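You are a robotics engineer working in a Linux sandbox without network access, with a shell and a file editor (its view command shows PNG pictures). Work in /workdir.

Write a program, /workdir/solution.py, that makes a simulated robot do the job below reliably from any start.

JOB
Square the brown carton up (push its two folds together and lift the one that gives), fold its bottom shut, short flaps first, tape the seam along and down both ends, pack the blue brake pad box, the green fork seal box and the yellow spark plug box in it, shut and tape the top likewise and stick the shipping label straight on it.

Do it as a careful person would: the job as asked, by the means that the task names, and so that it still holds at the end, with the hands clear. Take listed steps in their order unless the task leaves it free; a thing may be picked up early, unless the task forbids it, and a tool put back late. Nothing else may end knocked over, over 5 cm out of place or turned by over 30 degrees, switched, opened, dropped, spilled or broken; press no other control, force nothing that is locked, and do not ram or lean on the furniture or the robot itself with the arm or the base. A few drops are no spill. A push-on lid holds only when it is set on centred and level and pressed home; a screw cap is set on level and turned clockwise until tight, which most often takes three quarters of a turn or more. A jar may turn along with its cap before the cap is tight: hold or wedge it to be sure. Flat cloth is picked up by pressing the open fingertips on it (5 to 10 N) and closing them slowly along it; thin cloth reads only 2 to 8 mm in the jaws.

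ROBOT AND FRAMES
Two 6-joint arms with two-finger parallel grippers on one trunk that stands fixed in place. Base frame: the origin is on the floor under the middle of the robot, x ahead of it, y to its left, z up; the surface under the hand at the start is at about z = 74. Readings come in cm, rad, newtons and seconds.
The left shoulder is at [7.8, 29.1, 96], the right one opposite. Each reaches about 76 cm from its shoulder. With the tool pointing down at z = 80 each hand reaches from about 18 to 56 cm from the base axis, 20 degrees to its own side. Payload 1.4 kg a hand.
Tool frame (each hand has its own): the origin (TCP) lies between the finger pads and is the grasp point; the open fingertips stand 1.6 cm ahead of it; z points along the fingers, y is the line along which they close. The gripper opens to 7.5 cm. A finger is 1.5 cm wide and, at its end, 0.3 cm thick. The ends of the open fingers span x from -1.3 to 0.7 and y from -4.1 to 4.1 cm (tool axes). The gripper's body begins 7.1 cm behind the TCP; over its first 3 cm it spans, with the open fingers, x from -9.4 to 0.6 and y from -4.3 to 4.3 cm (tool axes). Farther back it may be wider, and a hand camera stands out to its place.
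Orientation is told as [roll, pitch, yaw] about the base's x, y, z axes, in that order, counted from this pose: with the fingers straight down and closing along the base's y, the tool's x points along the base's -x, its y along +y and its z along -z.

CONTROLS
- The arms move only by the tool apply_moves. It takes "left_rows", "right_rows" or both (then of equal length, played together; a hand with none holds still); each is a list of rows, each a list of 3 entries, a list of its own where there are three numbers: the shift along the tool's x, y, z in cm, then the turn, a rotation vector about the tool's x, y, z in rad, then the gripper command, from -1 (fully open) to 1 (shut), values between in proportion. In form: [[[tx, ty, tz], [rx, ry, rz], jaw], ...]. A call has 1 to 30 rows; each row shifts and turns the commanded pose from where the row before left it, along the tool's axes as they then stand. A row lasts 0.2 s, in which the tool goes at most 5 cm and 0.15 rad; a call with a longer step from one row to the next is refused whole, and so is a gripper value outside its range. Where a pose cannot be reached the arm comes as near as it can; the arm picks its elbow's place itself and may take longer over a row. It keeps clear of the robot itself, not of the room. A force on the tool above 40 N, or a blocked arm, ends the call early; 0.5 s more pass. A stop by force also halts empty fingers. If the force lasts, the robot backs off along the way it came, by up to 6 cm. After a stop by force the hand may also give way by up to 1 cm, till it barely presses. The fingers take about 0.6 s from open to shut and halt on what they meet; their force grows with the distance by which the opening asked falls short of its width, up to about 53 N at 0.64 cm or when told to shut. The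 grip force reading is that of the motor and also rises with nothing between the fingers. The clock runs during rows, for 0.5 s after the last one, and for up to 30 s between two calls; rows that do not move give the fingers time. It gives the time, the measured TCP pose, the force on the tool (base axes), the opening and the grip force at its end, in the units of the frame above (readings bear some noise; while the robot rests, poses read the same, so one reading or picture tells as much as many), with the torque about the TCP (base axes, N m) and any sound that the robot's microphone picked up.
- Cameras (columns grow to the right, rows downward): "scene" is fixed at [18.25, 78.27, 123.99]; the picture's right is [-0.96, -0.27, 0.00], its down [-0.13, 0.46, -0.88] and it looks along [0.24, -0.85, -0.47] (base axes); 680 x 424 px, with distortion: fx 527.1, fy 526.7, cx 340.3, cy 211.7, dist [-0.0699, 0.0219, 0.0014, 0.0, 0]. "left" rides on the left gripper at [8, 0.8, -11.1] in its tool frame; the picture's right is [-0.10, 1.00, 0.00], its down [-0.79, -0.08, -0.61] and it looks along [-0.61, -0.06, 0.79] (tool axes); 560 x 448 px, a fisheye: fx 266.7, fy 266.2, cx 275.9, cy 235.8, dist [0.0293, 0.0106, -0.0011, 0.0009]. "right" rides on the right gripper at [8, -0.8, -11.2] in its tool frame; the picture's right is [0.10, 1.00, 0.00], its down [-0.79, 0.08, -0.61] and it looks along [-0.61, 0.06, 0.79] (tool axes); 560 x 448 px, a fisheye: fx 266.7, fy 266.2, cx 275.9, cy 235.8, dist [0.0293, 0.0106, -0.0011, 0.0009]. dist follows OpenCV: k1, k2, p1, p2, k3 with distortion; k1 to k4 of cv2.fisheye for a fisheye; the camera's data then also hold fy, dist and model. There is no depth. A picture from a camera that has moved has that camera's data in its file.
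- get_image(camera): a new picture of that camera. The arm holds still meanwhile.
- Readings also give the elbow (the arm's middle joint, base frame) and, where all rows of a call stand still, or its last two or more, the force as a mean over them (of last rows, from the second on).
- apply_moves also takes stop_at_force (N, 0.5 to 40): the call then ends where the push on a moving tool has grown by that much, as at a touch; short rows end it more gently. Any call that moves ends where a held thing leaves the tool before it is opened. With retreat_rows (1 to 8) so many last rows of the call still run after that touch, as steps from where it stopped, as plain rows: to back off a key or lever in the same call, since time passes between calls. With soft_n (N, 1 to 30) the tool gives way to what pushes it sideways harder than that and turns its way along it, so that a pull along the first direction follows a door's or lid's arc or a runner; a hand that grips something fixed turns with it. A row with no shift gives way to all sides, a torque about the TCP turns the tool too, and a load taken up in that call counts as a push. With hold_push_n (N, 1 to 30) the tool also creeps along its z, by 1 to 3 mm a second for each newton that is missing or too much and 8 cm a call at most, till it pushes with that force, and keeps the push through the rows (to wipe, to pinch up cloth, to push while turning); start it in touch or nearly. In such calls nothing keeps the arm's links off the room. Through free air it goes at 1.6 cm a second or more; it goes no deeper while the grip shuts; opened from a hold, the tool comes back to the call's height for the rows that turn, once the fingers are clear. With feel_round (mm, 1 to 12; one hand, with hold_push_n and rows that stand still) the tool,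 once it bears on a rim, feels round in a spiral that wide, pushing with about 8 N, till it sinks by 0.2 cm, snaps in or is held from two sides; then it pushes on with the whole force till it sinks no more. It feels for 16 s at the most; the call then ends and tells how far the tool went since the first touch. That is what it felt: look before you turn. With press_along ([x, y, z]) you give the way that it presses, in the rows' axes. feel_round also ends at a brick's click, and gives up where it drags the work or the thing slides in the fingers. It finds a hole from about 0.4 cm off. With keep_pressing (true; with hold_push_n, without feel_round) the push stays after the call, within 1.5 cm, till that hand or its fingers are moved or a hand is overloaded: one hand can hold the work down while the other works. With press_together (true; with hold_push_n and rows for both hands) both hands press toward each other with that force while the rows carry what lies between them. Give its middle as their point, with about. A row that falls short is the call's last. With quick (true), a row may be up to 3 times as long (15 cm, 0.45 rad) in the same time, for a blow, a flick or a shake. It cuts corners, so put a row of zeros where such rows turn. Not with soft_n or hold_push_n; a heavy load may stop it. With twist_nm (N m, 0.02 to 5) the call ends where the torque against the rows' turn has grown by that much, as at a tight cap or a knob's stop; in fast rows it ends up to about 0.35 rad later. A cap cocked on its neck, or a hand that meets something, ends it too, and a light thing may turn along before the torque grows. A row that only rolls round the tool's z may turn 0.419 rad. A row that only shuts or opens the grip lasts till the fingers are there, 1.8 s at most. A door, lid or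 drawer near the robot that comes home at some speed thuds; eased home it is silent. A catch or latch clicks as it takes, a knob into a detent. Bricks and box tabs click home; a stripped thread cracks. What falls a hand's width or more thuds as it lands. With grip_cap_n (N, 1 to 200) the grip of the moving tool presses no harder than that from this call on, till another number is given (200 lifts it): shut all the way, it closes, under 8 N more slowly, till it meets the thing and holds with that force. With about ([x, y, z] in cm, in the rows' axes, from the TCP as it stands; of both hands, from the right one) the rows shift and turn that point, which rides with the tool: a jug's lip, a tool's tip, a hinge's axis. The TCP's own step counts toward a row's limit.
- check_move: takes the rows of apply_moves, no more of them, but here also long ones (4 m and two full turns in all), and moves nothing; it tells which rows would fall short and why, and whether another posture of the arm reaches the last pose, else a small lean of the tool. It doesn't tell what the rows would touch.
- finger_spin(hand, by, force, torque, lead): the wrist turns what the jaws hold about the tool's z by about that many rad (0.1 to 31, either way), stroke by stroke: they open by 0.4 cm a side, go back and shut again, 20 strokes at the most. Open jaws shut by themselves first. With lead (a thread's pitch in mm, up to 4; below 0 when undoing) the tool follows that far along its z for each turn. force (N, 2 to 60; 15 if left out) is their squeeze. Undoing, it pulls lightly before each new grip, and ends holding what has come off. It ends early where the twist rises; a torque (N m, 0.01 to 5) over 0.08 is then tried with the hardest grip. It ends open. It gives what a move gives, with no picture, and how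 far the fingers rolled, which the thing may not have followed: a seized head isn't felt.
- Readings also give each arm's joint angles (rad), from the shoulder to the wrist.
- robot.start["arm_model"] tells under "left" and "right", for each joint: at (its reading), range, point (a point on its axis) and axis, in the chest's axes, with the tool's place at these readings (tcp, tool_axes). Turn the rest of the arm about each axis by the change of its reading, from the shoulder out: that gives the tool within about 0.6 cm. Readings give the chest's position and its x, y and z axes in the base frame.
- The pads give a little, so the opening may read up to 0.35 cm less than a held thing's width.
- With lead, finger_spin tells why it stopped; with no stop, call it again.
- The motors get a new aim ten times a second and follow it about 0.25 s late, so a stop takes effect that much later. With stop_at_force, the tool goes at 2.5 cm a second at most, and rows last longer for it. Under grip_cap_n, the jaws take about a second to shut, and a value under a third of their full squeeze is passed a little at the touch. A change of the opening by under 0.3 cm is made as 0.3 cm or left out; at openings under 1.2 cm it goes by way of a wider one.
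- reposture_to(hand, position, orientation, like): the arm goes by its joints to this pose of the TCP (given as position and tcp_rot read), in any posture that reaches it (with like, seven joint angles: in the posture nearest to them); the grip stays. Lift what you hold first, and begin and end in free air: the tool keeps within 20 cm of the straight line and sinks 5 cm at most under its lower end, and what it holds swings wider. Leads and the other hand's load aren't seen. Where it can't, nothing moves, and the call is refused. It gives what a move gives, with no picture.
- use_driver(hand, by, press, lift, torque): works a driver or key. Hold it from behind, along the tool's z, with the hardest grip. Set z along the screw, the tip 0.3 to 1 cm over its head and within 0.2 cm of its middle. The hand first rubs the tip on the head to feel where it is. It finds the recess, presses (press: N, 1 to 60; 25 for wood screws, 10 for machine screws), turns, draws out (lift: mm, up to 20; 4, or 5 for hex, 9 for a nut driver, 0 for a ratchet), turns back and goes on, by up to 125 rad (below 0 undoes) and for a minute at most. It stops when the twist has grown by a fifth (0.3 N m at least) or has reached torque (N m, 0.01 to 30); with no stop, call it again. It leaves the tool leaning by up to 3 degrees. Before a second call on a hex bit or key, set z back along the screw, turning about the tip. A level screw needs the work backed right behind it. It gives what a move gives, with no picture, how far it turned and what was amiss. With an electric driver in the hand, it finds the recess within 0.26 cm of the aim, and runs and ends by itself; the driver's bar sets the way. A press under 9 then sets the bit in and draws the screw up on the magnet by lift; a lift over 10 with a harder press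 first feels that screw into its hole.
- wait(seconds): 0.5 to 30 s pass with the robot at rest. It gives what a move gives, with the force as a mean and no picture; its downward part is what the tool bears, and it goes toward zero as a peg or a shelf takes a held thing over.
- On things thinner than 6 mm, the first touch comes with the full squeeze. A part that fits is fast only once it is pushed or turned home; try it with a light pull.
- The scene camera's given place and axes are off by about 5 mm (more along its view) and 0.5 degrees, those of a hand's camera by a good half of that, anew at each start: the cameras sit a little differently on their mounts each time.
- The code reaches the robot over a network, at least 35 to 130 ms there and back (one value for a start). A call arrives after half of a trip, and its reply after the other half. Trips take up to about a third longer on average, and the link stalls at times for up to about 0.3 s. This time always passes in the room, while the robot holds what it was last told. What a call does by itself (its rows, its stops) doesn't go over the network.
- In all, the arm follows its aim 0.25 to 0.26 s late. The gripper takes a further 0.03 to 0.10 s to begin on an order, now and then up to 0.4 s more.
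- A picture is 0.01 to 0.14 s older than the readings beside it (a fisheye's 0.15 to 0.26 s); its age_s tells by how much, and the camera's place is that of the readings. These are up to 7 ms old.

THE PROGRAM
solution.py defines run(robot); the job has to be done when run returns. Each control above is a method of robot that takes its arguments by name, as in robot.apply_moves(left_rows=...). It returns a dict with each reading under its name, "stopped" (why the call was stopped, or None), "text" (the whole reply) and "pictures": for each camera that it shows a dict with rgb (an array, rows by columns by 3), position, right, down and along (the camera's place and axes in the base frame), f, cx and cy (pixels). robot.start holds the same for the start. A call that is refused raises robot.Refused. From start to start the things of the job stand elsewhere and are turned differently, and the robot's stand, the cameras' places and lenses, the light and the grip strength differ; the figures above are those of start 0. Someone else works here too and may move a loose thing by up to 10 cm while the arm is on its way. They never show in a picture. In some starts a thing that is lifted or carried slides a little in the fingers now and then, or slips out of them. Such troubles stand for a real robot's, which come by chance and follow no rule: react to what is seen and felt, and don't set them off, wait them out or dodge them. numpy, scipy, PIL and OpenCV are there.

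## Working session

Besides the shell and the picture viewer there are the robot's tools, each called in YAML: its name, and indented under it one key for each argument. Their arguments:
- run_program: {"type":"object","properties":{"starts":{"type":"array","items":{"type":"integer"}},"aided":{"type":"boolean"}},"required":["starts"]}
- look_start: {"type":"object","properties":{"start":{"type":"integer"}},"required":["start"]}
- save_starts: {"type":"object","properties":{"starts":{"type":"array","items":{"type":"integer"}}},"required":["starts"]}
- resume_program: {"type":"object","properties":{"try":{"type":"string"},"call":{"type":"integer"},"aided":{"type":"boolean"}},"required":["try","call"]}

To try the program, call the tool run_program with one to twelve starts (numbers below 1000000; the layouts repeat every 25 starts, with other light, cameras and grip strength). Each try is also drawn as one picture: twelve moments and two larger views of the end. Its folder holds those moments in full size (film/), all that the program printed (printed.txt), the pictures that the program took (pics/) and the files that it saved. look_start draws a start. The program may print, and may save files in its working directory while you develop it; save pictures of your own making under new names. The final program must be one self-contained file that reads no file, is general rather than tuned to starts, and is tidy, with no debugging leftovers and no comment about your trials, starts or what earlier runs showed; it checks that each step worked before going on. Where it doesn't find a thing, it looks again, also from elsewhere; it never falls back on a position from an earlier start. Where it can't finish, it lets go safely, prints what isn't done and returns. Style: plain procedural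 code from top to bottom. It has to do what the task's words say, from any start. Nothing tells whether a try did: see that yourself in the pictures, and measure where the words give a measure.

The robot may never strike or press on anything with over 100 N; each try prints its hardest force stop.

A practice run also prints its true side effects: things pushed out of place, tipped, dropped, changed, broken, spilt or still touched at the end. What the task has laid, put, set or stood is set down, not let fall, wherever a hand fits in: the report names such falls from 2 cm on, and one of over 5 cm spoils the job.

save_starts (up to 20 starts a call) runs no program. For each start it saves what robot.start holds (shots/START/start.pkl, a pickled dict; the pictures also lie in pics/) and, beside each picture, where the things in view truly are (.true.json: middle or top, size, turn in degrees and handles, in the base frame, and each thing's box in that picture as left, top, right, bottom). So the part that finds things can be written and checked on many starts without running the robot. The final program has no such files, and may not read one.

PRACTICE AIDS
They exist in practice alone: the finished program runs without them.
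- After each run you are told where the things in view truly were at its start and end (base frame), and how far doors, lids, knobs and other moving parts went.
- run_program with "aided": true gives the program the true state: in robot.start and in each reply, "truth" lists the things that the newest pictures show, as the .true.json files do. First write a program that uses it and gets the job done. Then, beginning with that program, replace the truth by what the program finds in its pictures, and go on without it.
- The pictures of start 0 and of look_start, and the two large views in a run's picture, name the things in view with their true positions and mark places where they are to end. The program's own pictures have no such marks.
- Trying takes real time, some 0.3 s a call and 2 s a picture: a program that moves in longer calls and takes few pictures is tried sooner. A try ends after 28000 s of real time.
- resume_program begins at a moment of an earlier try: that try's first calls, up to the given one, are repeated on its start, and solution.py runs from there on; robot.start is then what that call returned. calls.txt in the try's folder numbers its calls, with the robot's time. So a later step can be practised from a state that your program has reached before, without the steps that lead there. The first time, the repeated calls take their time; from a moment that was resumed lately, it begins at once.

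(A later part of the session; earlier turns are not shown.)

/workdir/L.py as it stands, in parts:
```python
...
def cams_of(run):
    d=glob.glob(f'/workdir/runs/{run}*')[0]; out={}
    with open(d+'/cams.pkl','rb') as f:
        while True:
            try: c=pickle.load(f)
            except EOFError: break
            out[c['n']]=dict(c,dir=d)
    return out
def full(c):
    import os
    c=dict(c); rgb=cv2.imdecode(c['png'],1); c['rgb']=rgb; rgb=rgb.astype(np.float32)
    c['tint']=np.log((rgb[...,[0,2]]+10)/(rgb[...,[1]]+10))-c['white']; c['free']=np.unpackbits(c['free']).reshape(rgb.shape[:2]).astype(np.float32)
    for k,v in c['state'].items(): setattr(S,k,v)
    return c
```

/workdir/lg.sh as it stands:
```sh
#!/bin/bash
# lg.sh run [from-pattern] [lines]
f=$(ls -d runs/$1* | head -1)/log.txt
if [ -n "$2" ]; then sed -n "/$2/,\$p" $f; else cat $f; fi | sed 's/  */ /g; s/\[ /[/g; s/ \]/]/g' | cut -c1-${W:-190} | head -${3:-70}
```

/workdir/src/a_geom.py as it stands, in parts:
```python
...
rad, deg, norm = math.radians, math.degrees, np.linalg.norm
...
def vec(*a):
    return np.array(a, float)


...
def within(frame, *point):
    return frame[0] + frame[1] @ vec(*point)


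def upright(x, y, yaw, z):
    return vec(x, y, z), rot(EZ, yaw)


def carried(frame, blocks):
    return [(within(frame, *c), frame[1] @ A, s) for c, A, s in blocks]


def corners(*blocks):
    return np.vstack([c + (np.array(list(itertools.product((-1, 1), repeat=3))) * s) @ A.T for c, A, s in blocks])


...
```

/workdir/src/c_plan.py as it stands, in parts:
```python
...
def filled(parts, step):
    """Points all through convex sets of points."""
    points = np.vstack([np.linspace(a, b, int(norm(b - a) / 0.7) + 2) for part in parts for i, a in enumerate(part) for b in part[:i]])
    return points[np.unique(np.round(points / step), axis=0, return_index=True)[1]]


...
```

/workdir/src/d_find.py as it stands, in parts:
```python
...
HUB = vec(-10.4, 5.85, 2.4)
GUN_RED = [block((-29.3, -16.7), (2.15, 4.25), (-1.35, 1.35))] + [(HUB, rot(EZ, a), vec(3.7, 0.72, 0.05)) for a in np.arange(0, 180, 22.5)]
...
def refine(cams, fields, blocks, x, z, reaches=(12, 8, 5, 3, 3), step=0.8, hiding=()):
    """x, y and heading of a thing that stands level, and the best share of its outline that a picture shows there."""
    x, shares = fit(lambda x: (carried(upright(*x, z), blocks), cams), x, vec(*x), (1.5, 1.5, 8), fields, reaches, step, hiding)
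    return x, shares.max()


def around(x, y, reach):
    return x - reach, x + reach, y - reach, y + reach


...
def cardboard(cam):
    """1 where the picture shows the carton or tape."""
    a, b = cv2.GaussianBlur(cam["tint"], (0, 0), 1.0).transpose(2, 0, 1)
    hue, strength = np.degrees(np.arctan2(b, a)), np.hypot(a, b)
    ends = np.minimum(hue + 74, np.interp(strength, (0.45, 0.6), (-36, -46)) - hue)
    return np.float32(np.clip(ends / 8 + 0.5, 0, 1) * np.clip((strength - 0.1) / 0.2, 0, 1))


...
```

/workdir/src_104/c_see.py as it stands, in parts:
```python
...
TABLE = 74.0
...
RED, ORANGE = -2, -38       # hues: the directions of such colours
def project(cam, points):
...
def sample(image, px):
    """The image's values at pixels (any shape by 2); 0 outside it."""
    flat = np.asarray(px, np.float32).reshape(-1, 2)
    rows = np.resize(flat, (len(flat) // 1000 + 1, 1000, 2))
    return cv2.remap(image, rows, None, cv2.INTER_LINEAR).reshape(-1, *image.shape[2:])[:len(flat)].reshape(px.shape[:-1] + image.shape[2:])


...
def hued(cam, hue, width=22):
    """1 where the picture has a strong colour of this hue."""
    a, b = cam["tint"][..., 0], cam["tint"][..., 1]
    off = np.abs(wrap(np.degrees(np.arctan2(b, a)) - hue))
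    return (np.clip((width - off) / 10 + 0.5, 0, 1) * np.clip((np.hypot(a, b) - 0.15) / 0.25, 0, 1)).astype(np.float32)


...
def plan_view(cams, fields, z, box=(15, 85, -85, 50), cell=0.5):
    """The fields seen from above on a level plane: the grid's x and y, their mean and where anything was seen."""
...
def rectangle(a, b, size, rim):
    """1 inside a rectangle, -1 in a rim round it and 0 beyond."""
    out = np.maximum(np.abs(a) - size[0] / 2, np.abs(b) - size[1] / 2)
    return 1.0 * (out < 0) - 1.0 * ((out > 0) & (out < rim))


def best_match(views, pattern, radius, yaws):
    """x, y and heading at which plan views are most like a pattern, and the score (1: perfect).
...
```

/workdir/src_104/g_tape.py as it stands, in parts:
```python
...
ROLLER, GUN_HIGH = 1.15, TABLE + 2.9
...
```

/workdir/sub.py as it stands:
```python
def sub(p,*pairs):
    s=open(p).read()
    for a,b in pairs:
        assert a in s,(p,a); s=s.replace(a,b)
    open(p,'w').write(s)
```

```bash
cd /workdir && cat src/d_find.py
```

```text
# ---------------------------------------------------------------- finding the gun, the boxes and the label

# The gun's axes: origin in its roller, x from the handle to the nose, y toward the roll, z along the roller.
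GUN = [block((-15.7, -5.1), (0.6, 11.1), (-2.9, 2.9)), block((-6, 1.2), (-1.2, 3.5), (-2.9, 2.9)), block((-29.4, -15), (1.9, 4.5), (-1.6, 1.6))]
HUB = vec(-10.4, 5.85, 2.4)
GUN_RED = [block((-29.3, -16.7), (2.15, 4.25), (-1.35, 1.35))] + [(HUB, rot(EZ, a), vec(3.7, 0.72, 0.05)) for a in np.arange(0, 180, 22.5)]
# Each box's hue, sizes and weight.
BOXES = {"blue": (133, vec(9.5, 5.0, 2.8), 1.7), "green": (-151, vec(7.5, 5.6, 2.6), 0.8), "yellow": (-85, vec(9.0, 2.6, 2.6), 0.6)}
TRAY_FLOOR, LABEL_HIGH, LABEL = TABLE + 0.4, TABLE + 7.5, vec(11.4, 7.6)


def refine(cams, fields, blocks, x, z, reaches=(12, 8, 5, 3, 3), step=0.8, hiding=()):
    """x, y and heading of a thing that stands level, and the best share of its outline that a picture shows there."""
    x, shares = fit(lambda x: (carried(upright(*x, z), blocks), cams), x, vec(*x), (1.5, 1.5, 8), fields, reaches, step, hiding)
    return x, shares.max()


def around(x, y, reach):
    return x - reach, x + reach, y - reach, y + reach


def find_gun(cams, zone):
    """x, y and heading of the gun on the bench, or None."""
    fields = [hued(cam, RED, 17) for cam in cams]
    (x, y, yaw), score = best_match([plan_view(cams, fields, TABLE + 3.8, zone)], lambda a, b: [rectangle(a, b, (13, 3), 1.5)], 9, range(0, 180, 5))
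    both = [vec(*within(upright(x, y, a, 0), 22.8, -3.2, 0)[:2], a) for a in (yaw, yaw - 180)]
    hub = lambda x: within(upright(*x, TABLE + 2.9), *HUB) + 2 * np.vstack([np.eye(3), -np.eye(3)]) * (1, 1, 0)
    x = max(both, key=lambda x: sum(sample(field, project(cam, hub(x))).sum() for cam, field in zip(cams, fields)))
    x, share = refine(cams, fields, GUN_RED, x, TABLE + 2.9, (20, 12, 8, 5, 3, 3))
    log("gun", x, round(float(score), 2), round(float(share), 2))
    return x if share > 0.45 else None


def find_tray(cams, zone):
    """The block that the tray and the boxes in it take up."""
    X, Y, value, seen = plan_view(cams, [hued(cam, ORANGE, 12) for cam in cams], TABLE + 1.2, zone)
    count, parts, stats, _ = cv2.connectedComponentsWithStats(np.uint8(seen & (value > 0.5)))
    if count < 2 or stats[1:, 4].max() < 300:
        return None
    part = parts == 1 + stats[1:, 4].argmax()
    (x, y), size, yaw = cv2.minAreaRect(np.float32(np.column_stack([X[part], Y[part]])))
    log("tray", vec(x, y, yaw), vec(*size))
    return vec(x, y, TABLE + 0.7), rot(EZ, yaw), vec(size[0] / 2 + 0.25, size[1] / 2 + 0.25, 0.7)


def brightness(cam):
    """Each pixel's brightness beside the bench's."""
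    light = cam["rgb"][..., 1].astype(np.float32)
    return light / np.percentile(light[(norm(cam["tint"], axis=2) < 0.15) & (cam["free"] > 0) & (light > 90)], 75)


def unlettered(field):
    return cv2.morphologyEx(np.float32(field), cv2.MORPH_CLOSE, np.ones((5, 5)))


def whiteness(cam):
    return np.clip((unlettered(brightness(cam) * (norm(cam["tint"], axis=2) < 0.25)) - 0.5) / 0.6, 0, 1)


def paint(cam, name):
    return unlettered(hued(cam, BOXES[name][0], 14 if name == "yellow" else 25))


def find_box(cam, name, zone, floor=TRAY_FLOOR):
    """x, y and heading of a box and its sizes as it lies, or None. A third of its top is a white band."""
    own = paint(cam, name)
    white, found = whiteness(cam) * (1 - own), []
    for size in (BOXES[name][1], BOXES[name][1][[0, 2, 1]]):
        views = [plan_view([cam], [field], floor + size[2], zone, 0.25) for field in (own, white)]
        pattern = lambda a, b: [rectangle(a, b - size[1] * middle, size[:2] * (1, part), 0.6) for middle, part in ((1 / 6, 2 / 3), (-1 / 3, 1 / 3))]
        found.append((*best_match(views, pattern, 6, range(0, 360, 5)), size))
    x, score, size = max(found, key=lambda f: f[1])
    x, share = refine([cam], [white], [(-size[1] / 3 * EY, np.eye(3), size * (1 / 2, 1 / 6, 0.004))], x, floor + size[2], (7, 4, 3, 3), 0.4)
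    log(name, x, size[1], [round(float(f[1]), 2) for f in found], round(float(share), 2))
    return (x, size) if share > 0.35 and score > 0.4 else None


def find_label(cams, zone):
    """x, y and heading of the label on its dark feeder (away from the end that overhangs), or None."""
    dark = [np.float32(np.clip((0.75 - brightness(cam)) / 0.12, 0, 1) * (norm(cam["tint"], axis=2) < 0.45)) for cam in cams]
    white = [whiteness(cam) for cam in cams]
    pattern = lambda a, b: [rectangle(a, b, (10.4, 6.6), 0), 1.0 * (rectangle(a, b, (12.4, 8.6), 1.4) < 0) * (a > -2.8)]
    x, score = best_match([plan_view(cams, fields, LABEL_HIGH, zone) for fields in (white, dark)], pattern, 10, range(-60, 61, 4))
    x, share = refine(cams, white, [(np.zeros(3), np.eye(3), vec(*LABEL, 0.02) / 2)], x, LABEL_HIGH, (8, 5, 3, 3), 0.5)
    log("label", x, round(float(score), 2), round(float(share), 2))
    return x if share > 0.45 and score > 0.2 else None


# ---------------------------------------------------------------- finding the carton

def cardboard(cam):
    """1 where the picture shows the carton or tape."""
    a, b = cv2.GaussianBlur(cam["tint"], (0, 0), 1.0).transpose(2, 0, 1)
    hue, strength = np.degrees(np.arctan2(b, a)), np.hypot(a, b)
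    ends = np.minimum(hue + 74, np.interp(strength, (0.45, 0.6), (-36, -46)) - hue)
    return np.float32(np.clip(ends / 8 + 0.5, 0, 1) * np.clip((strength - 0.1) / 0.2, 0, 1))


def note_carton(place, shape):
    S.place, S.shape, S.room["carton"] = place, shape, panels(place, *shape)


def with_flaps(shape, angles):
    return shape[0], shape[1], tuple(angles.get(k, a) for k, a in enumerate(shape[2]))


def floppy(shape):
    """Is there no folded flap yet to keep the carton square?"""
    return max(*shape[1], *shape[2]) < 45


def sight_lines(cams, middle):
    """Where the pictures show cardboard, the blocks that may hide it, and for each picture some lines of sight near middle:
    their origin, their directions, whether they show cardboard (-1 to 1), and their weight."""
    fields, hiding, views = [cardboard(cam) for cam in cams], [b for name in ("feeder", "gun") for b in S.room.get(name, [])], []
    for cam, field in zip(cams, fields):
        v, u = 9 * np.array(np.nonzero(cam["free"][::9, ::9] > 0.5))
        dirs = rays(cam, np.column_stack([u, v]).astype(float))
        keep = np.isfinite(depth(cam["position"], dirs, [(middle, np.eye(3), vec(30, 34, 16))])) | (norm(cam["position"] - middle) < 45)
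        keep &= np.isinf(depth(cam["position"], dirs, hiding))
        views.append((cam["position"], dirs[keep], 2 * field[v, u][keep] - 1, min(1.0, 100 / max(1, np.sum(field[v, u][keep])))))
    return fields, hiding, views


def covering(views, blocks):
    """For each picture, what the lines of sight that meet the blocks show, weighted."""
    return [weight * values[np.isfinite(depth(origin, dirs, blocks))] for origin, dirs, values, weight in views]


def find_swing(place, pivot):
    """By how much the carton, hanging from a pivot, has swung about its length beyond the pose expected."""
    views = sight_lines([look(name) for name in S.cal], place[0])[2]
    worth = lambda x: sum(v.sum() for v in covering(views, panels(swung(place, pivot, place[1][:, 1], x[0]), x[1], *S.shape[1:])))
    x = vec(0, S.shape[0])
    for i, offsets in ((0, range(-80, 81, 8)), (1, range(-16, 17, 4) if floppy(S.shape) else ()), (0, range(-8, 9, 2))):
        x = max([x] + [x + d * np.eye(2)[i] for d in offsets], key=worth)
    log("swing", x)
    return x[0]


def find_carton(cams, place, shape, loose=(), squares=()):
    """The carton's pose and shape near the expected ones, and how well they fit (1: wholly).
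    The upper flaps named in loose may stand at other angles, and the corner at any of the angles in squares."""
    fields, hiding, views = sight_lines(cams, place[0])

    def model(x):
        now = with_flaps((x[3], *shape[1:]), dict(zip(loose, x[4:])))
        return resting((place[0] + (x[0], x[1], 0), rot(EZ, x[2]) @ place[1]), now), now

    covered = lambda x: covering(views, panels(model(x)[0], *model(x)[1]))
    x = prior = vec(0, 0, 0, shape[0], *(shape[2][k] for k in loose))
    if floppy(shape) and not squares and shape[0] > 45:
        squares = shape[0] + vec(-21, -14, -7, 0, 7, 14, 21)
    worth = lambda x: sum(v.sum() for v in covered(x)) - 0.15 * norm(x[:3] / (1, 1, 3)) - 0.06 * np.abs(x - prior)[4:].sum()
    for size in (4, 2, 1):
        flaps = [(i, [angle - x[i] for angle in (2, 50, 90) if abs(angle - x[i]) > 20]) for i in range(4, len(x))]
        for i, offsets in ((3, np.array(squares) - x[3]), (1, size * np.arange(-3, 4)), (0, size * np.arange(-3, 4)), (2, 2.5 * size * np.arange(-3, 4)), *flaps):
            x = max([x] + [x + d * np.eye(len(x))[i] for d in offsets], key=worth)
        for a, b in itertools.product((-1, 1), repeat=2) if floppy(shape) else ():
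            x = max([x] + [np.r_[x[:2], x[2] + a * d, np.clip(x[3] + b * d, 2, 135), x[4:]] for d in (1.5 * size, 3 * size)], key=worth)

    def build(x):
        now, errors = model(x[:len(prior)]), x[len(prior):].reshape(-1, 3)
        return panels(now[0], *now[1]), [dict(cam, position=cam["position"] + e) for cam, e in zip(cams, errors)]

    start = np.r_[x, np.zeros(3 * len(cams))]
    spread = np.r_[1, 1, 3, 1.5, np.full(len(loose), 6), np.repeat([0.15 if cam["name"] == "scene" else 0.05 for cam in cams], 3)]
    x, shares = fit(build, start, start, spread, fields, (18, 12, 7, 4, 3, 3), hiding=hiding)
    x = x[:len(prior)]
    inside = [np.mean(values > 0) for values in covered(x) if len(values) > 15]
    log("carton", x, shares, np.array(inside), *dev_carton(*model(x)))
    return *model(x), min(np.sort(shares)[-2:].mean() / 0.7, (np.mean(inside or [0]) - 0.6) / 0.3, 1.0)


def survey(loose=(), squares=()):
    """Look at the carton with the scene's camera and with each free hand, from elsewhere if need be.
    A loose left flap shows in outline only from the right."""
    free = empty_hands()
    for back, high, turned in ((26, 22, 0), (30, 28, 20), (22, 30, -15)):
        for hand in free:
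            travel(hand, vantage(hand, corners(*S.room["carton"]), back, high, turned * side_of(hand) + 55 * (hand == "right" and LEFT in loose)), OPEN)
        stay(*HANDS, n=1)
        place, shape, quality = find_carton([look(name) for name in S.cal], S.place, S.shape, loose, squares)
        if quality > 0.6:
            return note_carton(place, shape)
    raise Trouble("the carton was not found")


def confirm(limit=1.0, least=0.0):
    """Look at the carton from where the hands are, and give up the step if it has moved beyond the limit. A shift under least is not noted."""
    place, shape, quality = find_carton([look(name) for name in S.cal], S.place, S.shape)
    moved = norm(place[0] - S.place[0]) + 0.15 * norm(turn_of(place[1] @ S.place[1].T))
    if quality > 0.6 and moved > least:
        note_carton(place, shape)
        if moved > limit:
            raise Trouble("the carton has moved")
```

```bash
cd /workdir && sed -n 1,246p src/c_see.py; sed -n 268,275p src/c_see.py
```

```text
# ---------------------------------------------------------------- seeing

TABLE = 74.0
CARD = vec(0.19, -0.29)     # the carton's colour: logs of red and of blue over green, beside the bench's
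RED, ORANGE = -2, -38       # hues: the directions of such colours


def project(cam, points):
    c = (np.atleast_2d(points) - cam["position"]) @ cam["axes"]
    k = cam["dist"]
    if cam["fisheye"]:
        r = np.hypot(c[:, 0], c[:, 1]) + 1e-9
        t = np.arctan2(r, c[:, 2])
        g = np.minimum(t * (1 + k[0] * t**2 + k[1] * t**4 + k[2] * t**6 + k[3] * t**8), 4) / r
        x, y = c[:, 0] * g, c[:, 1] * g
    else:
        a, b = (c[:, :2] / np.maximum(c[:, 2:], 1.0)).T
        r2 = np.minimum(a * a + b * b, 1.5)
        g = 1 + k[0] * r2 + k[1] * r2**2 + k[4] * r2**3
        x, y = a * g + 2 * k[2] * a * b + k[3] * (r2 + 2 * a * a), b * g + k[2] * (r2 + 2 * b * b) + 2 * k[3] * a * b
    return np.column_stack([cam["f"] * x + cam["cx"], cam["fy"] * y + cam["cy"]])


def rays(cam, px):
    px = np.atleast_2d(np.asarray(px, float))
    x, y = (px[:, 0] - cam["cx"]) / cam["f"], (px[:, 1] - cam["cy"]) / cam["fy"]
    k = cam["dist"]
    if cam["fisheye"]:
        t = r = np.hypot(x, y) + 1e-9
        for _ in range(8):
            t = r / (1 + k[0] * t**2 + k[1] * t**4 + k[2] * t**6 + k[3] * t**8)
        c = np.column_stack([np.sin(t) * x / r, np.sin(t) * y / r, np.cos(t)])
    else:
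        a, b = x, y
        for _ in range(8):
            r2 = a * a + b * b
            g = 1 + k[0] * r2 + k[1] * r2**2 + k[4] * r2**3
            a, b = (x - 2 * k[2] * a * b - k[3] * (r2 + 2 * a * a)) / g, (y - k[2] * (r2 + 2 * b * b) - 2 * k[3] * a * b) / g
        c = unit(np.column_stack([a, b, np.ones_like(a)]))
    return c @ cam["axes"].T


def sample(image, px):
    """The image's values at pixels (any shape by 2); 0 outside it."""
    flat = np.asarray(px, np.float32).reshape(-1, 2)
    rows = np.resize(flat, (len(flat) // 1000 + 1, 1000, 2))
    return cv2.remap(image, rows, None, cv2.INTER_LINEAR).reshape(-1, *image.shape[2:])[:len(flat)].reshape(px.shape[:-1] + image.shape[2:])


def placed(cam, cal, goal=None):
    """The picture with its camera where a calibration puts it (or where it would be with the tool at goal)."""
    p, R = goal or (calibrated(cam["name"], cam["joints"], cal) if cam["name"] in HANDS else (np.zeros(3), np.eye(3)))
    return dict(cam, position=p + R @ (cam["mount"][0] + cal[12:15]), axes=R @ turn(cal[15:18]) @ cam["mount"][1])


def develop(name, picture):
    """A picture with its camera's true place, its colours beside the bench's, and where the robot does not hide the room."""
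    axes = Rotation.from_matrix(np.column_stack([picture[k] for k in ("right", "down", "along")])).as_matrix()
    p, R = reading(name) if name in HANDS else (np.zeros(3), np.eye(3))
    cam = dict(picture, name=name, fisheye=picture.get("model") == "fisheye", mount=(R.T @ (picture["position"] - p), R.T @ axes),
               joints=joints(name) if name in HANDS else None)
    cam = placed(cam, S.cal[name])
    rgb = picture["rgb"].astype(np.float32)
    free = np.ones(rgb.shape[:2], np.uint8)
    for hand in HANDS:
        own = hand == name
        parts = hand_parts(pose(hand), opening(hand))
        load = [pose(hand)[0] + S.held[hand][::len(S.held[hand]) // 60 + 1] @ pose(hand)[1].T] if S.thing[hand] and not own else []
        for part in parts[:4] if own else parts + arm_parts(hand) + load:
            dense = (part[:, None] + (part[None] - part[:, None]) * np.linspace(0, 0.5, 4)[:, None, None, None]).reshape(-1, 3)
            dense = dense[unit(dense - cam["position"]) @ cam["axes"][:, 2] > 0.1]
            if len(dense):
                cv2.fillConvexPoly(free, cv2.convexHull(project(cam, dense).clip(-3000, 3000).astype(np.int32)), 0)
    if cam["fisheye"]:
        v, u = np.indices(free.shape)
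        free[np.hypot(u - cam["cx"], v - cam["cy"]) > 1.13 * cam["f"]] = 0
    cam["free"] = cv2.erode(free, np.ones((5, 5), np.uint8), borderValue=0).astype(np.float32)
    tint = np.log((rgb[..., [0, 2]] + 10) / (rgb[..., [1]] + 10))
    grey = (rgb[..., 1] > 110) & (rgb.max(2) < 252) & (norm(tint - (0.03, -0.07), axis=2) < 0.17) & (free > 0)
    if grey.sum() > 2000:
        S.white[name] = np.median(tint[grey], axis=0)
    cam["tint"] = tint - S.white.get(name, np.zeros(2, np.float32))
    return cam


def learn_eye(cam):
    """Note how far inside the part of the picture that the hand leaves free each pixel lies."""
    inside = np.pad(cam["free"], 1).astype(np.uint8)
    room = cv2.distanceTransform(inside, cv2.DIST_L2, 3) - cv2.distanceTransform(1 - inside, cv2.DIST_L2, 3)
    S.eye[cam["name"]] = {k: v for k, v in cam.items() if k not in ("rgb", "tint", "free")} | {"room": room[1:-1, 1:-1]}


def look(name):
    return develop(name, S.robot.get_image(camera=name)["pictures"][name])


def vantage(hand, points, back, high, turned=0.0):
    """A free pose from which the hand's camera sees the points: about this far back from them toward the shoulder,
    or turned from that way, and this high over them."""
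    eye, middle = S.eye[hand], np.mean(points, axis=0)
    blocks, beside = surroundings(), mate(hand)
    yaw = heading(middle - (6, 30 * side_of(hand), 0)) + turned
    pose_at = lambda x: at(middle + rot(EZ, yaw) @ x[3:], tool(*x[:3]), eye["mount"][0])

    def judge(x):
        cam = placed(eye, S.cal[hand], pose_at(x))
        yield 4 * np.mean(np.clip(sample(eye["room"], project(cam, points)) / 15, 0, 1)) - 3
        yield 4 * ease(hand, pose_at(x), blocks, OPEN, beside) - 4.6

    return pose_at(choose(judge, (yaw, deg(math.atan2(back, high)) - 15, 0, -back, 0, high), (25, 15, 35, 4, 4, 3), 300, 0.3)[0])


def watch(hand, points, *how):
    """Go to a vantage and take a picture."""
    travel(hand, vantage(hand, points, *how), OPEN)
    stay(hand, n=1)
    return look(hand)


def likeness(cam, colour):
    """1 where the picture has this colour, falling to 0 at the bench's grey and as far off in any other way."""
    d = cam["tint"] - np.float32(colour)
    way = unit(colour).astype(np.float32)
    return np.clip(1 - np.hypot(d @ way, 1.5 * (d @ (way[::-1] * np.float32((1, -1))))) / norm(colour), 0, 0.8).astype(np.float32) / 0.8


def hued(cam, hue, width=22):
    """1 where the picture has a strong colour of this hue."""
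    a, b = cam["tint"][..., 0], cam["tint"][..., 1]
    off = np.abs(wrap(np.degrees(np.arctan2(b, a)) - hue))
    return (np.clip((width - off) / 10 + 0.5, 0, 1) * np.clip((np.hypot(a, b) - 0.15) / 0.25, 0, 1)).astype(np.float32)


def edge_samples(blocks, step):
    """Points on the blocks' edges: block number, place in half sizes, and the axis that the edge runs along."""
    out = []
    for k, (_, _, s) in enumerate(blocks):
        for i in np.flatnonzero(s > 0.6):
            for t in np.linspace(-1, 1, int(2 * s[i] / step) + 3)[1:-1]:
                out += [(k, *np.roll((t, a, b), i), i) for a in (-1, 1) for b in (-1, 1)]
    out = np.array(out)
    return out[:, 0].astype(int), out[:, 1:4], out[:, 4].astype(int)


def edge_points(blocks, samples):
    k, u, i = samples
    c, A, s = (np.array(part) for part in zip(*blocks))
    return c[k] + np.einsum("nij,nj->ni", A[k], u * s[k]), A[k, :, i]


def outline(cam, blocks, points, tangents, hiding=()):
    """Which edge points lie on the blocks' visible outline, with their pixels and outward normals."""
    px = project(cam, points)
    n = unit((project(cam, points + 0.05 * tangents) - px)[:, ::-1] * (1, -1) + 1e-9)
    toward = points - cam["position"]
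    i = np.flatnonzero((sample(cam["free"], px) > 0.9) & (unit(toward) @ cam["axes"][:, 2] > 0.2)
                       & (depth(cam["position"], unit(toward), hiding) > norm(toward, axis=1)))
    hit = [np.isfinite(depth(cam["position"], rays(cam, px[i] + k * n[i]), blocks)) for k in (-2.5, -0.08, 0.08, 2.5)]
    way = 1 * (hit[0] & hit[1] & ~hit[2] & ~hit[3]) - 1 * (~hit[0] & ~hit[1] & hit[2] & hit[3])
    i, way = i[way != 0], way[way != 0]
    return i, px[i], n[i] * way[:, None]


def find_steps(cam, field, px, n, reach):
    """How far along the normals the field falls most, and by how much."""
    s = np.arange(-reach - 3, reach + 3.01, 0.5)
    spots = px[:, None] + s[None, :, None] * n[:, None]
    along = (n[:, ::-1] * (1, -1))[:, None]
    profile = sum(sample(field, spots + k * along) for k in (-1, 0, 1)) / 3
    fall = cv2.filter2D(profile, -1, np.float32([[1, 2, 3, 3, 2, 0, -2, -3, -3, -2, -1]]) / 11) * (sample(cam["free"], spots) > 0.9)
    fall, s = fall[:, 5:-5], s[5:-5]
    k = (fall * (1 - 0.3 * (s / reach) ** 2))[:, 1:-1].argmax(1) + 1
    a, b, c = (fall[np.arange(len(k)), k + d] for d in (-1, 0, 1))
    return s[k] + 0.5 * np.clip((c - a) / (2 * np.maximum(2 * b - a - c, 1e-6)), -1, 1), b


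def fit(build, x, prior, spread, fields, reaches=(12, 12, 7, 4, 3, 3), step=1.2, hiding=()):
    """Fit build(x) = (blocks, pictures) to the outlines in the fields. Gives x, and each picture's share of outline met."""
    x, spread = np.array(x, float), np.asarray(spread, float)
    samples = edge_samples(build(x)[0], step)
    for reach in reaches:
        blocks, cams = build(x)
        points, tangents = edge_points(blocks, samples)
        found, shares = [], []
        for cam, field in zip(cams, fields):
            i, px, n = outline(cam, blocks, points, tangents, hiding)
            off, height = find_steps(cam, field, px, n, reach) if len(i) else (np.zeros(0), np.zeros(0))
            good = height > 0.25
            found.append((i[good], px[good], n[good], off[good]))
            shares.append(np.sum(good & (np.abs(off) < 1.6)) / max(len(i), 12))
        slopes = []
        for d in np.diag(spread * 1e-3):
            blocks, cams = build(x + d)
            points = edge_points(blocks, samples)[0]
            slopes.append(np.concatenate([((project(cam, points[i]) - px) * n).sum(1) for cam, (i, px, n, _) in zip(cams, found)]) / 1e-3)
        J, off = np.array(slopes).T, np.concatenate([f[3] for f in found])
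        dx, scale = np.zeros(len(x)), max(0.8, reach / 3)
        for _ in range(4):
            w = 1 / (1 + ((off - J @ dx) / scale) ** 2) ** 2 / scale**2
            dx = np.linalg.solve(J.T @ (w[:, None] * J) + np.eye(len(x)), J.T @ (w * off) + (prior - x) / spread)
        x = x + dx * spread
    return x, np.array(shares)


def plan_view(cams, fields, z, box=(15, 85, -85, 50), cell=0.5):
    """The fields seen from above on a level plane: the grid's x and y, their mean and where anything was seen."""
    X, Y = np.meshgrid(np.arange(*box[:2], cell), np.arange(*box[2:], cell), indexing="ij")
    points = np.column_stack([X.ravel(), Y.ravel(), np.full(X.size, z)])
    total, seen = np.zeros(X.size), np.zeros(X.size)
    for cam, field in zip(cams, fields):
        px = project(cam, points)
        w = sample(cam["free"], px) * (unit(points - cam["position"]) @ cam["axes"][:, 2] > 0.2)
        total, seen = total + w * sample(field, px), seen + w
    return X, Y, (total / np.maximum(seen, 1e-3)).reshape(X.shape), seen.reshape(X.shape) > 0.5


def rectangle(a, b, size, rim):
    """1 inside a rectangle, -1 in a rim round it and 0 beyond."""
    out = np.maximum(np.abs(a) - size[0] / 2, np.abs(b) - size[1] / 2)
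    return 1.0 * (out < 0) - 1.0 * ((out > 0) & (out < rim))


def best_match(views, pattern, radius, yaws):
    """x, y and heading at which plan views are most like a pattern, and the score (1: perfect).
    pattern(a, b) tells for each view where its field should be full (1) and empty (-1)."""
    X, Y = views[0][:2]
    cell, evidence = X[1, 0] - X[0, 0], [np.float32(np.where(seen, 2 * value - 1, 0)) for _, _, value, seen in views]
    r = int(radius / cell) + 1
    u, v = np.mgrid[-r:r + 1, -r:r + 1] * cell
    best = (-np.inf,)
    for yaw in yaws:
        kernels = pattern(u * cos(yaw) + v * sin(yaw), v * cos(yaw) - u * sin(yaw))
        scores = [cv2.filter2D(e, -1, np.float32(k / np.abs(k).sum()), borderType=cv2.BORDER_CONSTANT) for e, k in zip(evidence, kernels)]
        score = (np.min(scores, axis=0) + np.mean(scores, axis=0)) / 2
        k = np.unravel_index(score.argmax(), score.shape)
        best = max(best, (score[k], X[k], Y[k], yaw))
    return vec(*best[1:]), best[0]


# ---------------------------------------------------------------- the carton

LONG, WIDE, BOARD, FLAP = 22.0, 15.0, 0.35, 7.5




def lying(x, y, yaw, square):
    """The carton's pose when it lies on its front wall, whose middle is at x, y."""
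    R = rot(EZ, yaw)
    return vec(x, y, TABLE + BOARD) + R @ vec(0, -cos(square), sin(square)) * WIDE / 2, R
```

```bash
cd /workdir && W=200 ./lg.sh 109_start307 "checkpoint folded" 60; ls runs/109_start307/film | head -20; cat dev/peek.py; cat mk.sh
```

```text
checkpoint folded call 342
== tape 5.8
carton [0.02 -0.03 -0.12 91.85 47.92 48.35] [0.94 0.52 0.91] [0.98 0.92 1.] err [0.2 -0.87 0.] spread 0.10 sq 87.6
gun [58.99 -62.93 25.56] 0.81 0.68
gun again [-0.14 -0.56 -0.86] 0.7195121951219512
gun #359 [41.4, -25.9, 86.6] -54.0 90 bb=47 fb=47 lb=95 rb=92 ft=1 lw=88 R[40.2 -68.9 78.5] e[0.1 -0.3 0.1] F[0 0 -6] g2.2 d4.5/6
 !! 360 ['1.0/2', '27.0/38'] heard: thud | stopped in row 27 (right hand): the held thing left the tool; the commanded pose is now the measured one
regain left True 0.0/0
regain right True 0.0/0
TROUBLE a move was stopped in row 27 (right hand): the held thing left the tool; the commanded pose is now the measured one
== tape 5.8
carton [-0.08 -0.08 0.79 92.58 48.09 48.26] [0.96 0.7 0.92] [0.98 0.93 0.99] err [0.12 -0.96 0.] spread 0.05 sq 87.6
gun [46.09 -40.83 111.02] 0.62 0.34
gun [43.35 -42.78 117.76] 0.63 0.25
gun [45.8 -41.29 112.25] 0.66 0.44
TROUBLE the tape gun was not found
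== tape 5.8
carton [-0.01 -0.03 -0.13 92.09 47.65 47.08] [0.99 0.65 0.81] [0.98 0.92 1.] err [0.11 -0.99 0.] spread 0.04 sq 87.6
gun [40.7 -42.76 122.27] 0.63 0.31
gun [40.19 -42.96 123.76] 0.63 0.24
gun [45.85 -41.27 112.22] 0.67 0.43
TROUBLE the tape gun was not found
== tape 5.8
carton [0.09 0.12 -0.48 92. 47.91 47.37] [0.98 0.63 0.91] [0.98 0.92 1.] err [0.21 -0.86 0.] spread 0.09 sq 87.6
gun [46.05 -40.91 111.16] 0.64 0.36
gun [43.64 -42.68 116.93] 0.64 0.26
gun [45.76 -41.31 112.39] 0.67 0.44
TROUBLE the tape gun was not found
FAILED taped the tape gun was not found
00_0s.png
01_44s.png
02_95s.png
03_161s.png
04_230s.png
05_301s.png
06_384s.png
07_466s.png
08_532s.png
09_595s.png
10_676s.png
11_727s.png

def run(robot):
    restore(robot)
    for h in HANDS: resync(h)
    for k, t in truth().items():
        if 'flap' in k or 'wall' in k or k == 'brown carton': log(k, {a: b for a, b in t.items() if a not in ('name', 'box')})
    for n in ('scene', 'left', 'right'): shot(n, n)
    log(S.last['text'][:900])
#!/bin/bash
# mk.sh [-c checkpoint.pkl] files...
ck=""; if [ "$1" = "-c" ]; then ck=$2; shift 2; fi
cat src/[a-y]_*.py src/z_dev.py > solution.py
if [ -n "$ck" ]; then echo "CHECKPOINT = '$(base64 -w0 $ck)'" >> solution.py; python3 -c "import pickle;print('resume at call',pickle.load(open('$ck','rb'))[0])"; fi
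cat "$@" >> solution.py; python3 -m py_compile solution.py
```

View /workdir/runs/109_start307/film.png

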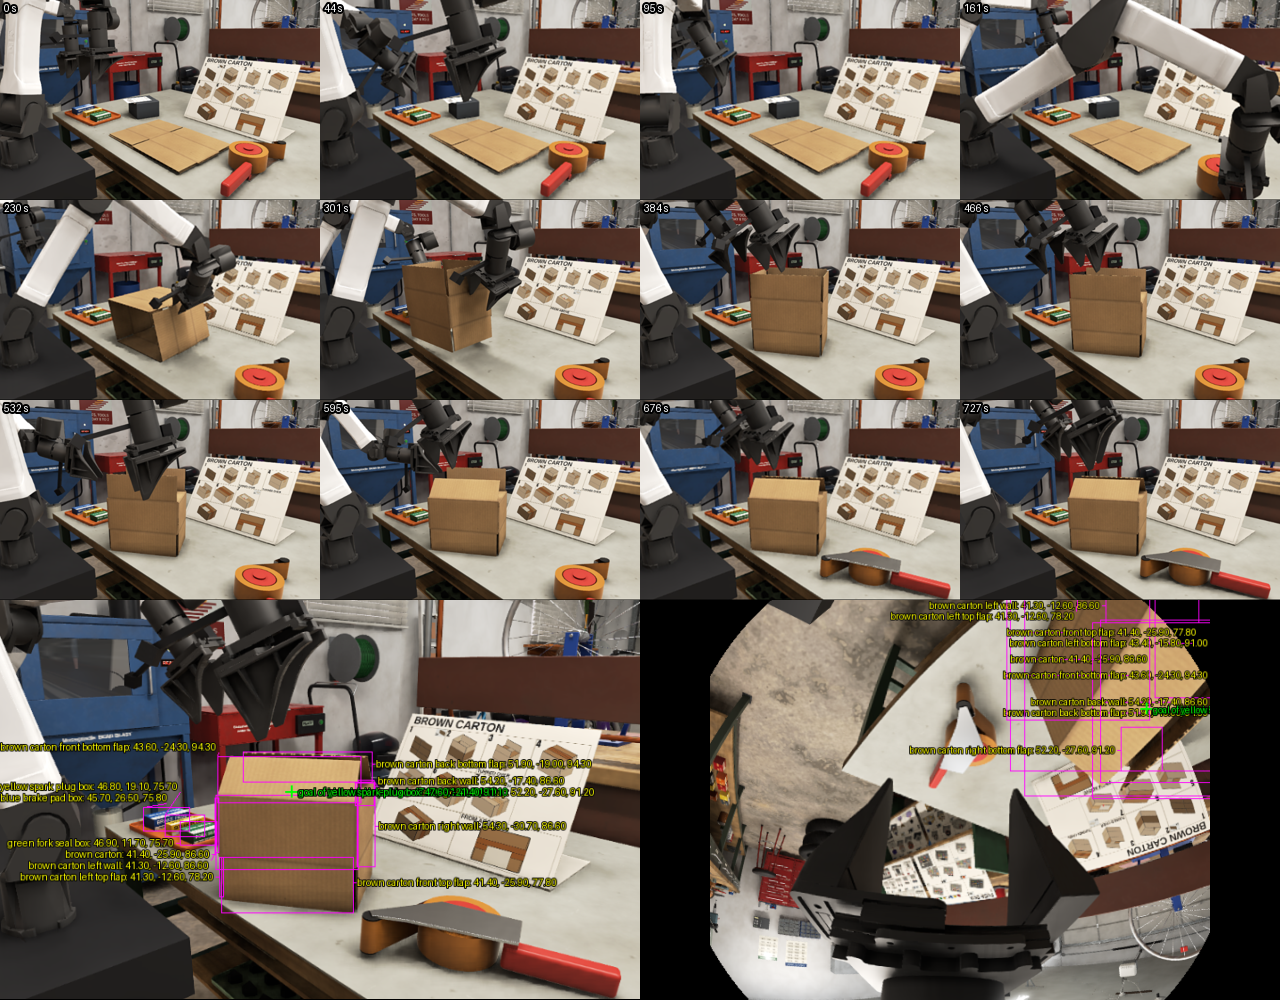

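```bash
cd /workdir && cat cv.py; cat L.py; python3 cv.py 109_start307 | tail -22
```

```text
exec(open('/workdir/L.py').read())
import sys
C=cams_of(sys.argv[1]); print([(k,c['name']) for k,c in C.items()])
ims=[cv2.resize(full(C[int(k)])['rgb'][:,:,::-1],(560,448)) for k in sys.argv[2:]]
while len(ims)%3: ims.append(0*ims[0])
if ims: cv2.imwrite('/workdir/v/a.png',np.vstack([np.hstack(ims[i:i+3]) for i in range(0,len(ims),3)]))
import glob, json
for _f in sorted(glob.glob('/workdir/src/*.py')): exec(compile(open(_f).read(), _f, 'exec'))
def log(*a): print(*a)
def load(f):
    c=pickle.load(open(f,'rb')); rgb=c['rgb'].astype(np.float32)
    c['tint']=np.log((rgb[...,[0,2]]+10)/(rgb[...,[1]]+10))-c['white']; c['free']=c['free'].astype(np.float32); return c
def draw(c,blocks,col=(0,255,0),im=None,k=2):
    if im is None: im=cv2.resize(c['rgb'][:,:,::-1],None,fx=k,fy=k,interpolation=cv2.INTER_CUBIC)
    P,T=edge_points(blocks,edge_samples(blocks,0.4))
    i,px,n=outline(c,blocks,P,T)
    for p in px: cv2.circle(im,tuple(np.round((p+0.5)*k-0.5).astype(int)),1,col,-1)
    return im
def cams_of(run):
    d=glob.glob(f'/workdir/runs/{run}*')[0]; out={}
    with open(d+'/cams.pkl','rb') as f:
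        while True:
            try: c=pickle.load(f)
            except EOFError: break
            out[c['n']]=dict(c,dir=d)
    return out
def full(c):
    import os
    c=dict(c); rgb=cv2.imdecode(c['png'],1); c['rgb']=rgb; rgb=rgb.astype(np.float32)
    c['tint']=np.log((rgb[...,[0,2]]+10)/(rgb[...,[1]]+10))-c['white']; c['free']=np.unpackbits(c['free']).reshape(rgb.shape[:2]).astype(np.float32)
    for k,v in c['state'].items(): setattr(S,k,v)
    return c
[(4, 'scene'), (7, 'left'), (10, 'left'), (13, 'left'), (16, 'left'), (19, 'left'), (22, 'left'), (25, 'left'), (28, 'left'), (31, 'left'), (34, 'left'), (38, 'right'), (41, 'right'), (45, 'right'), (48, 'right'), (51, 'right'), (54, 'right'), (57, 'right'), (61, 'right'), (64, 'right'), (67, 'right'), (71, 'left'), (74, 'right'), (77, 'right'), (79, 'right'), (93, 'right'), (97, 'scene'), (98, 'left'), (99, 'right'), (106, 'scene'), (107, 'left'), (108, 'right'), (138, 'scene'), (139, 'left'), (140, 'right'), (144, 'scene'), (145, 'left'), (146, 'right'), (153, 'scene'), (154, 'left'), (155, 'right'), (161, 'scene'), (162, 'left'), (163, 'right'), (166, 'scene'), (167, 'left'), (168, 'right'), (177, 'scene'), (178, 'left'), (179, 'right'), (183, 'scene'), (184, 'left'), (185, 'right'), (191, 'scene'), (192, 'left'), (193, 'right'), (213, 'scene'), (214, 'left'), (215, 'right'), (222, 'scene'), (223, 'left'), (224, 'right'), (245, 'scene'), (246, 'left'), (247, 'right'), (251, 'scene'), (252, 'left'), (253, 'right'), (256, 'scene'), (257, 'left'), (258, 'right'), (274, 'scene'), (275, 'left'), (276, 'right'), (282, 'scene'), (283, 'left'), (284, 'right'), (305, 'scene'), (306, 'left'), (307, 'right'), (311, 'scene'), (312, 'left'), (313, 'right'), (319, 'scene'), (320, 'left'), (321, 'right'), (340, 'scene'), (341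, 'left'), (342, 'right'), (346, 'scene'), (347, 'left'), (348, 'right'), (351, 'right'), (353, 'right'), (366, 'scene'), (367, 'left'), (368, 'right'), (371, 'right'), (374, 'right'), (377, 'right'), (381, 'scene'), (382, 'left'), (383, 'right'), (386, 'right'), (389, 'right'), (392, 'right'), (396, 'scene'), (397, 'left'), (398, 'right'), (401, 'right'), (404, 'right'), (407, 'right')]
```

```bash
cd /workdir && python3 cv.py 109_start307 351 353 366 371 374 377 >/dev/null
```

```text
(no output)
```

View /workdir/v/a.png

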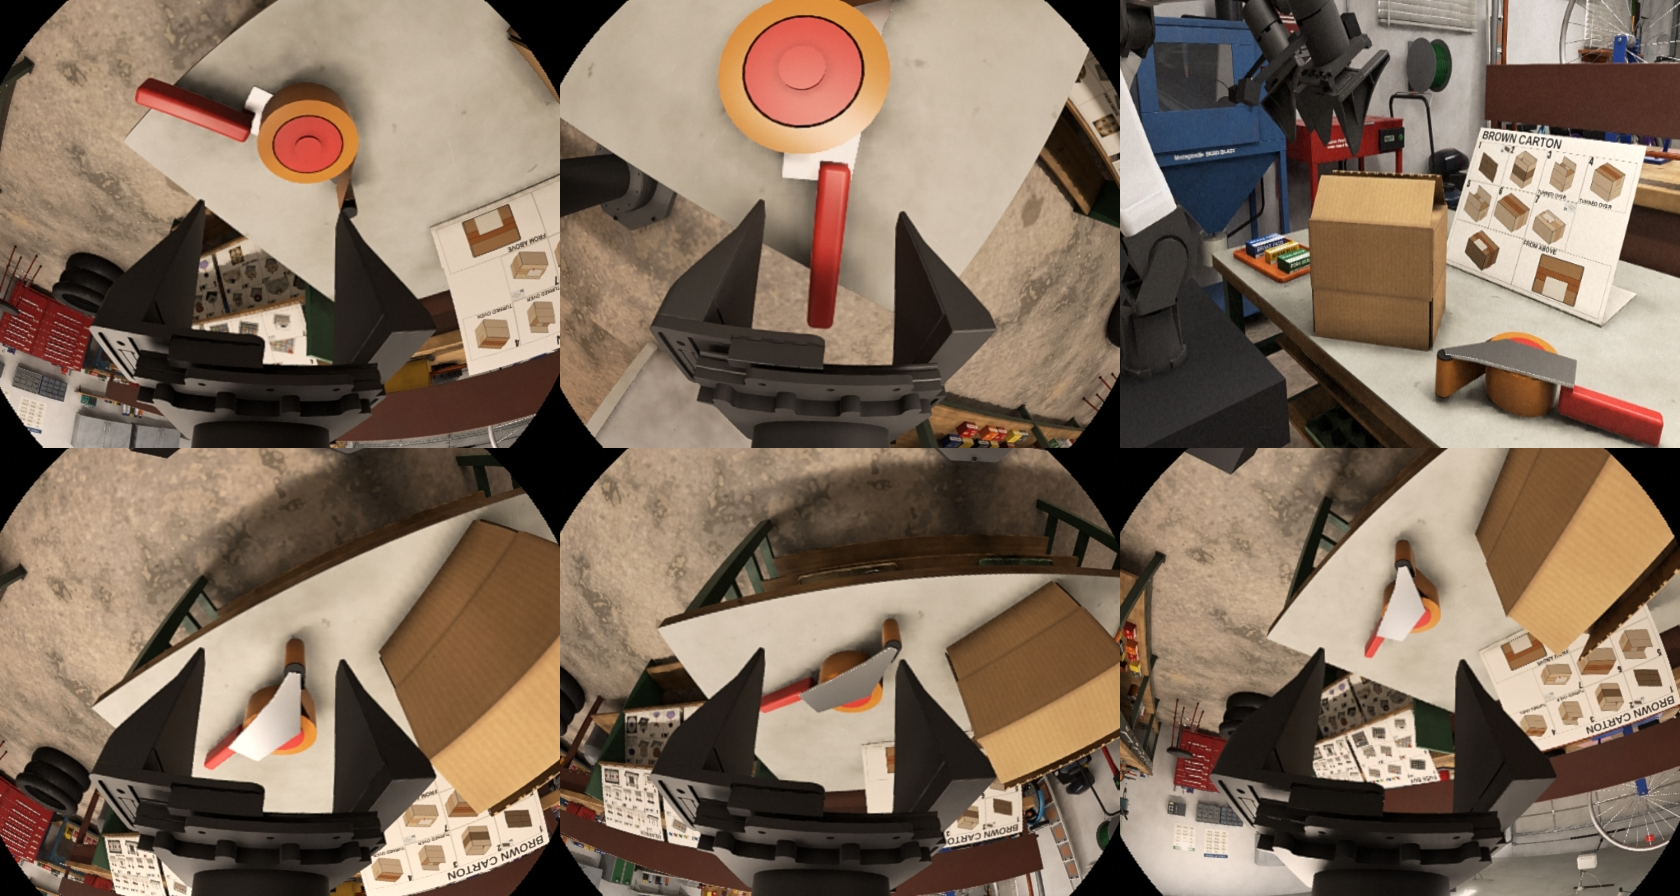

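```bash
cd /workdir && grep -n "find_gun\|seek_gun\|locate_gun\|gun_rest\|note_gun" src/*.py dry*.py | cut -c1-170; python3 - <<'E'
exec(open('/workdir/L.py').read())
C=cams_of('109_start307')
for k in (351,371,374,377):
    c=full(C[k]); a,b=c['tint'][...,0],c['tint'][...,1]; hue=np.degrees(np.arctan2(b,a)); st=np.hypot(a,b)
    m=(st>0.5)&(c['free']>0)
    print(k, np.histogram(hue[m],bins=np.arange(-90,20,10))[0])
c=full(C[374])
for u,v in ((285,215),(330,180),(290,255),(450,220),(480,180)):
    t=c['tint'][v,u]; print(u,v,np.degrees(np.arctan2(t[1],t[0])).round(),norm(t).round(2))
E
```

```text
src/d_find.py:24:def find_gun(cams, zone):
src/g_tape.py:21:def note_gun(x):
src/g_tape.py:25:def seek_gun(x, y):
src/g_tape.py:30:        found = find_gun([watch("right", zone, reach, 12 + reach, turned)], around(x, y, reach + 18))
src/g_tape.py:32:            return note_gun(found)
src/g_tape.py:36:def locate_gun():
src/g_tape.py:37:    seek_gun(*within(upright(*S.spot["gun"], 0), -14, 5, 0)[:2])
src/g_tape.py:87:    note_gun(x)
src/g_tape.py:93:        locate_gun()
src/g_tape.py:98:    locate_gun()
src/g_tape.py:103:def gun_rest(flat):
src/g_tape.py:211:    locate_gun()
src/y_run.py:14:    attempt(seek_gun, x + 3, y - 39)
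src/y_run.py:17:    S.spot["rest"] = gun_rest(flat); log('spots', *[f'{k} {S.spot[k].round()}' for k in ('work', 'turning', 'gun', 'rest')])
dry.py:54:G.update(find_box=f_box, find_tray=f_tray, find_gun=f_gun, find_label=lambda *a: vec(*named('shipping')['centre'][:2], named('shipping')['yaw'] + 90),
351 [   0   30 1485 2096 1241  164   98  189 6513 3272]
371 [  49   41  455  647  355   49   48   52  603 1891]
374 [   9   35  568 2364  648  155  116  103 1213   20]
377 [  38   66  305 1532 1429  178   85  154 1229  851]
285 215 -52.0 0.65
330 180 -50.0 0.61
290 255 -2.0 0.77
450 220 -51.0 0.42
480 180 -52.0 0.4
```

```bash
cd /workdir && python3 - <<'E'
from sub import sub
s=open('src/d_find.py').read()
old=s[s.index('def find_gun'):s.index('def find_tray')]
new='''def mirrored(blocks, up):
    """The gun's blocks as it lies: the right way up (1) or overturned (-1)."""
    return carried((np.zeros(3), np.diag([1, up, up])), blocks)


def fit_gun(cam, x, up, reaches=(12, 8, 5, 3, 3)):
    return refine([cam], [hued(cam, RED, 17)], GUN_RED if up > 0 else mirrored(GUN_RED[:1], up), x, GUN_HIGH, reaches)


def find_gun(cam, zone):
    """x, y and heading of the gun on the bench and which way up it lies, or None. Overturned, its plate hides the red hub."""
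    red = hued(cam, RED, 17)
    (x, y, yaw), score = best_match([plan_view([cam], [red], TABLE + 3.8, zone)], lambda a, b: [rectangle(a, b, (13, 3), 1.5)], 9, range(0, 180, 5))

    def showing(x, field, part):
        px = project(cam, filled([corners(*carried(upright(*x, GUN_HIGH), [part]))], 1.0))
        return (sample(field, px) * sample(cam["free"], px)).sum() / (sample(cam["free"], px).sum() + 1)

    hub, roll = (HUB, np.eye(3), vec(2, 2, 0)), (HUB * (1, -1, -0.4), np.eye(3), vec(3.5, 3.5, 1.5))
    for up, field, part, least in ((1, red, hub, 0.7), (-1, cardboard(cam), roll, 0.3)):
        both = [vec(*within(upright(x, y, a, 0), 22.8, -3.2 * up, 0)[:2], a) for a in (yaw, yaw - 180)]
        found, share = fit_gun(cam, max(both, key=lambda x: showing(x, field, part)), up, (20, 12, 8, 5, 3, 3))
        log("gun", up, found, round(float(score), 2), round(float(share), 2), round(float(showing(found, field, part)), 2))
        if share > 0.45 and showing(found, field, part) > least and (up > 0 or score > 0.45 and showing(found, red, *mirrored([hub], -1)) < 0.5):
            return found, up
    return None


'''
sub('src/d_find.py',(old,new),("HUB = vec(-10.4, 5.85, 2.4)","HUB, GUN_HIGH = vec(-10.4, 5.85, 2.4), TABLE + 2.9"))
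E
cat > t_gun.py <<'E'
exec(open('/workdir/L.py').read())
import sys,re
def log(*a): print('   ',*[np.round(x,1) if isinstance(x,np.ndarray) else x for x in a])
C=cams_of('109_start307')
for k in (79,93,351,371,374,377,386,389,392,401,404,407):
    c=full(C[k]); print(k); r=find_gun(c,around(45,-55,35)); print('  ->',r)
E
python3 t_gun.py
```

```text
79
    gun 1 [ 69.7 -58.3   5.6] 0.76 0.76 0.96
  -> (array([ 69.66, -58.26,   5.59]), 1)
93
    gun 1 [ 58.9 -63.2  25.3] 0.8 0.68 0.96
  -> (array([ 58.86, -63.17,  25.32]), 1)
351
    gun 1 [ 59.  -63.   25.4] 0.81 0.7 0.96
  -> (array([ 59.01, -62.99,  25.4 ]), 1)
371
    gun 1 [ 46.1 -40.8 111. ] 0.62 0.34 0.0
    gun -1 [ 40.1 -43.1 111. ] 0.62 0.54 0.26
  -> None
374
    gun 1 [ 43.3 -42.8 117.8] 0.63 0.25 0.0
    gun -1 [ 39.4 -45.  113.4] 0.63 0.71 0.39
  -> (array([ 39.4 , -45.04, 113.43]), -1)
377
    gun 1 [ 45.8 -41.3 112.3] 0.66 0.44 0.0
    gun -1 [ 39.9 -43.7 112.3] 0.66 0.7 0.3
  -> (array([ 39.86, -43.74, 112.32]), -1)
386
    gun 1 [ 40.7 -42.8 122.3] 0.63 0.31 0.0
    gun -1 [ 36.7 -46.8 120.8] 0.63 0.37 0.17
  -> None
389
    gun 1 [ 43.3 -42.7 117.7] 0.63 0.23 0.0
    gun -1 [ 39.4 -44.9 113.2] 0.63 0.71 0.38
  -> (array([ 39.42, -44.95, 113.21]), -1)
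392
    gun 1 [ 45.9 -41.3 112.2] 0.67 0.43 0.0
    gun -1 [ 39.9 -43.7 112.4] 0.67 0.7 0.29
  -> None
401
    gun 1 [ 46.  -40.9 111.2] 0.63 0.36 0.0
    gun -1 [ 40.1 -43.2 111. ] 0.63 0.54 0.24
  -> None
404
    gun 1 [ 43.3 -42.7 117.5] 0.63 0.24 0.0
    gun -1 [ 39.4 -45.  113.2] 0.63 0.77 0.37
  -> (array([ 39.44, -44.97, 113.21]), -1)
407
    gun 1 [ 45.8 -41.3 112.4] 0.67 0.44 0.0
    gun -1 [ 39.8 -43.8 112.5] 0.67 0.7 0.3
  -> (array([ 39.82, -43.77, 112.45]), -1)
```

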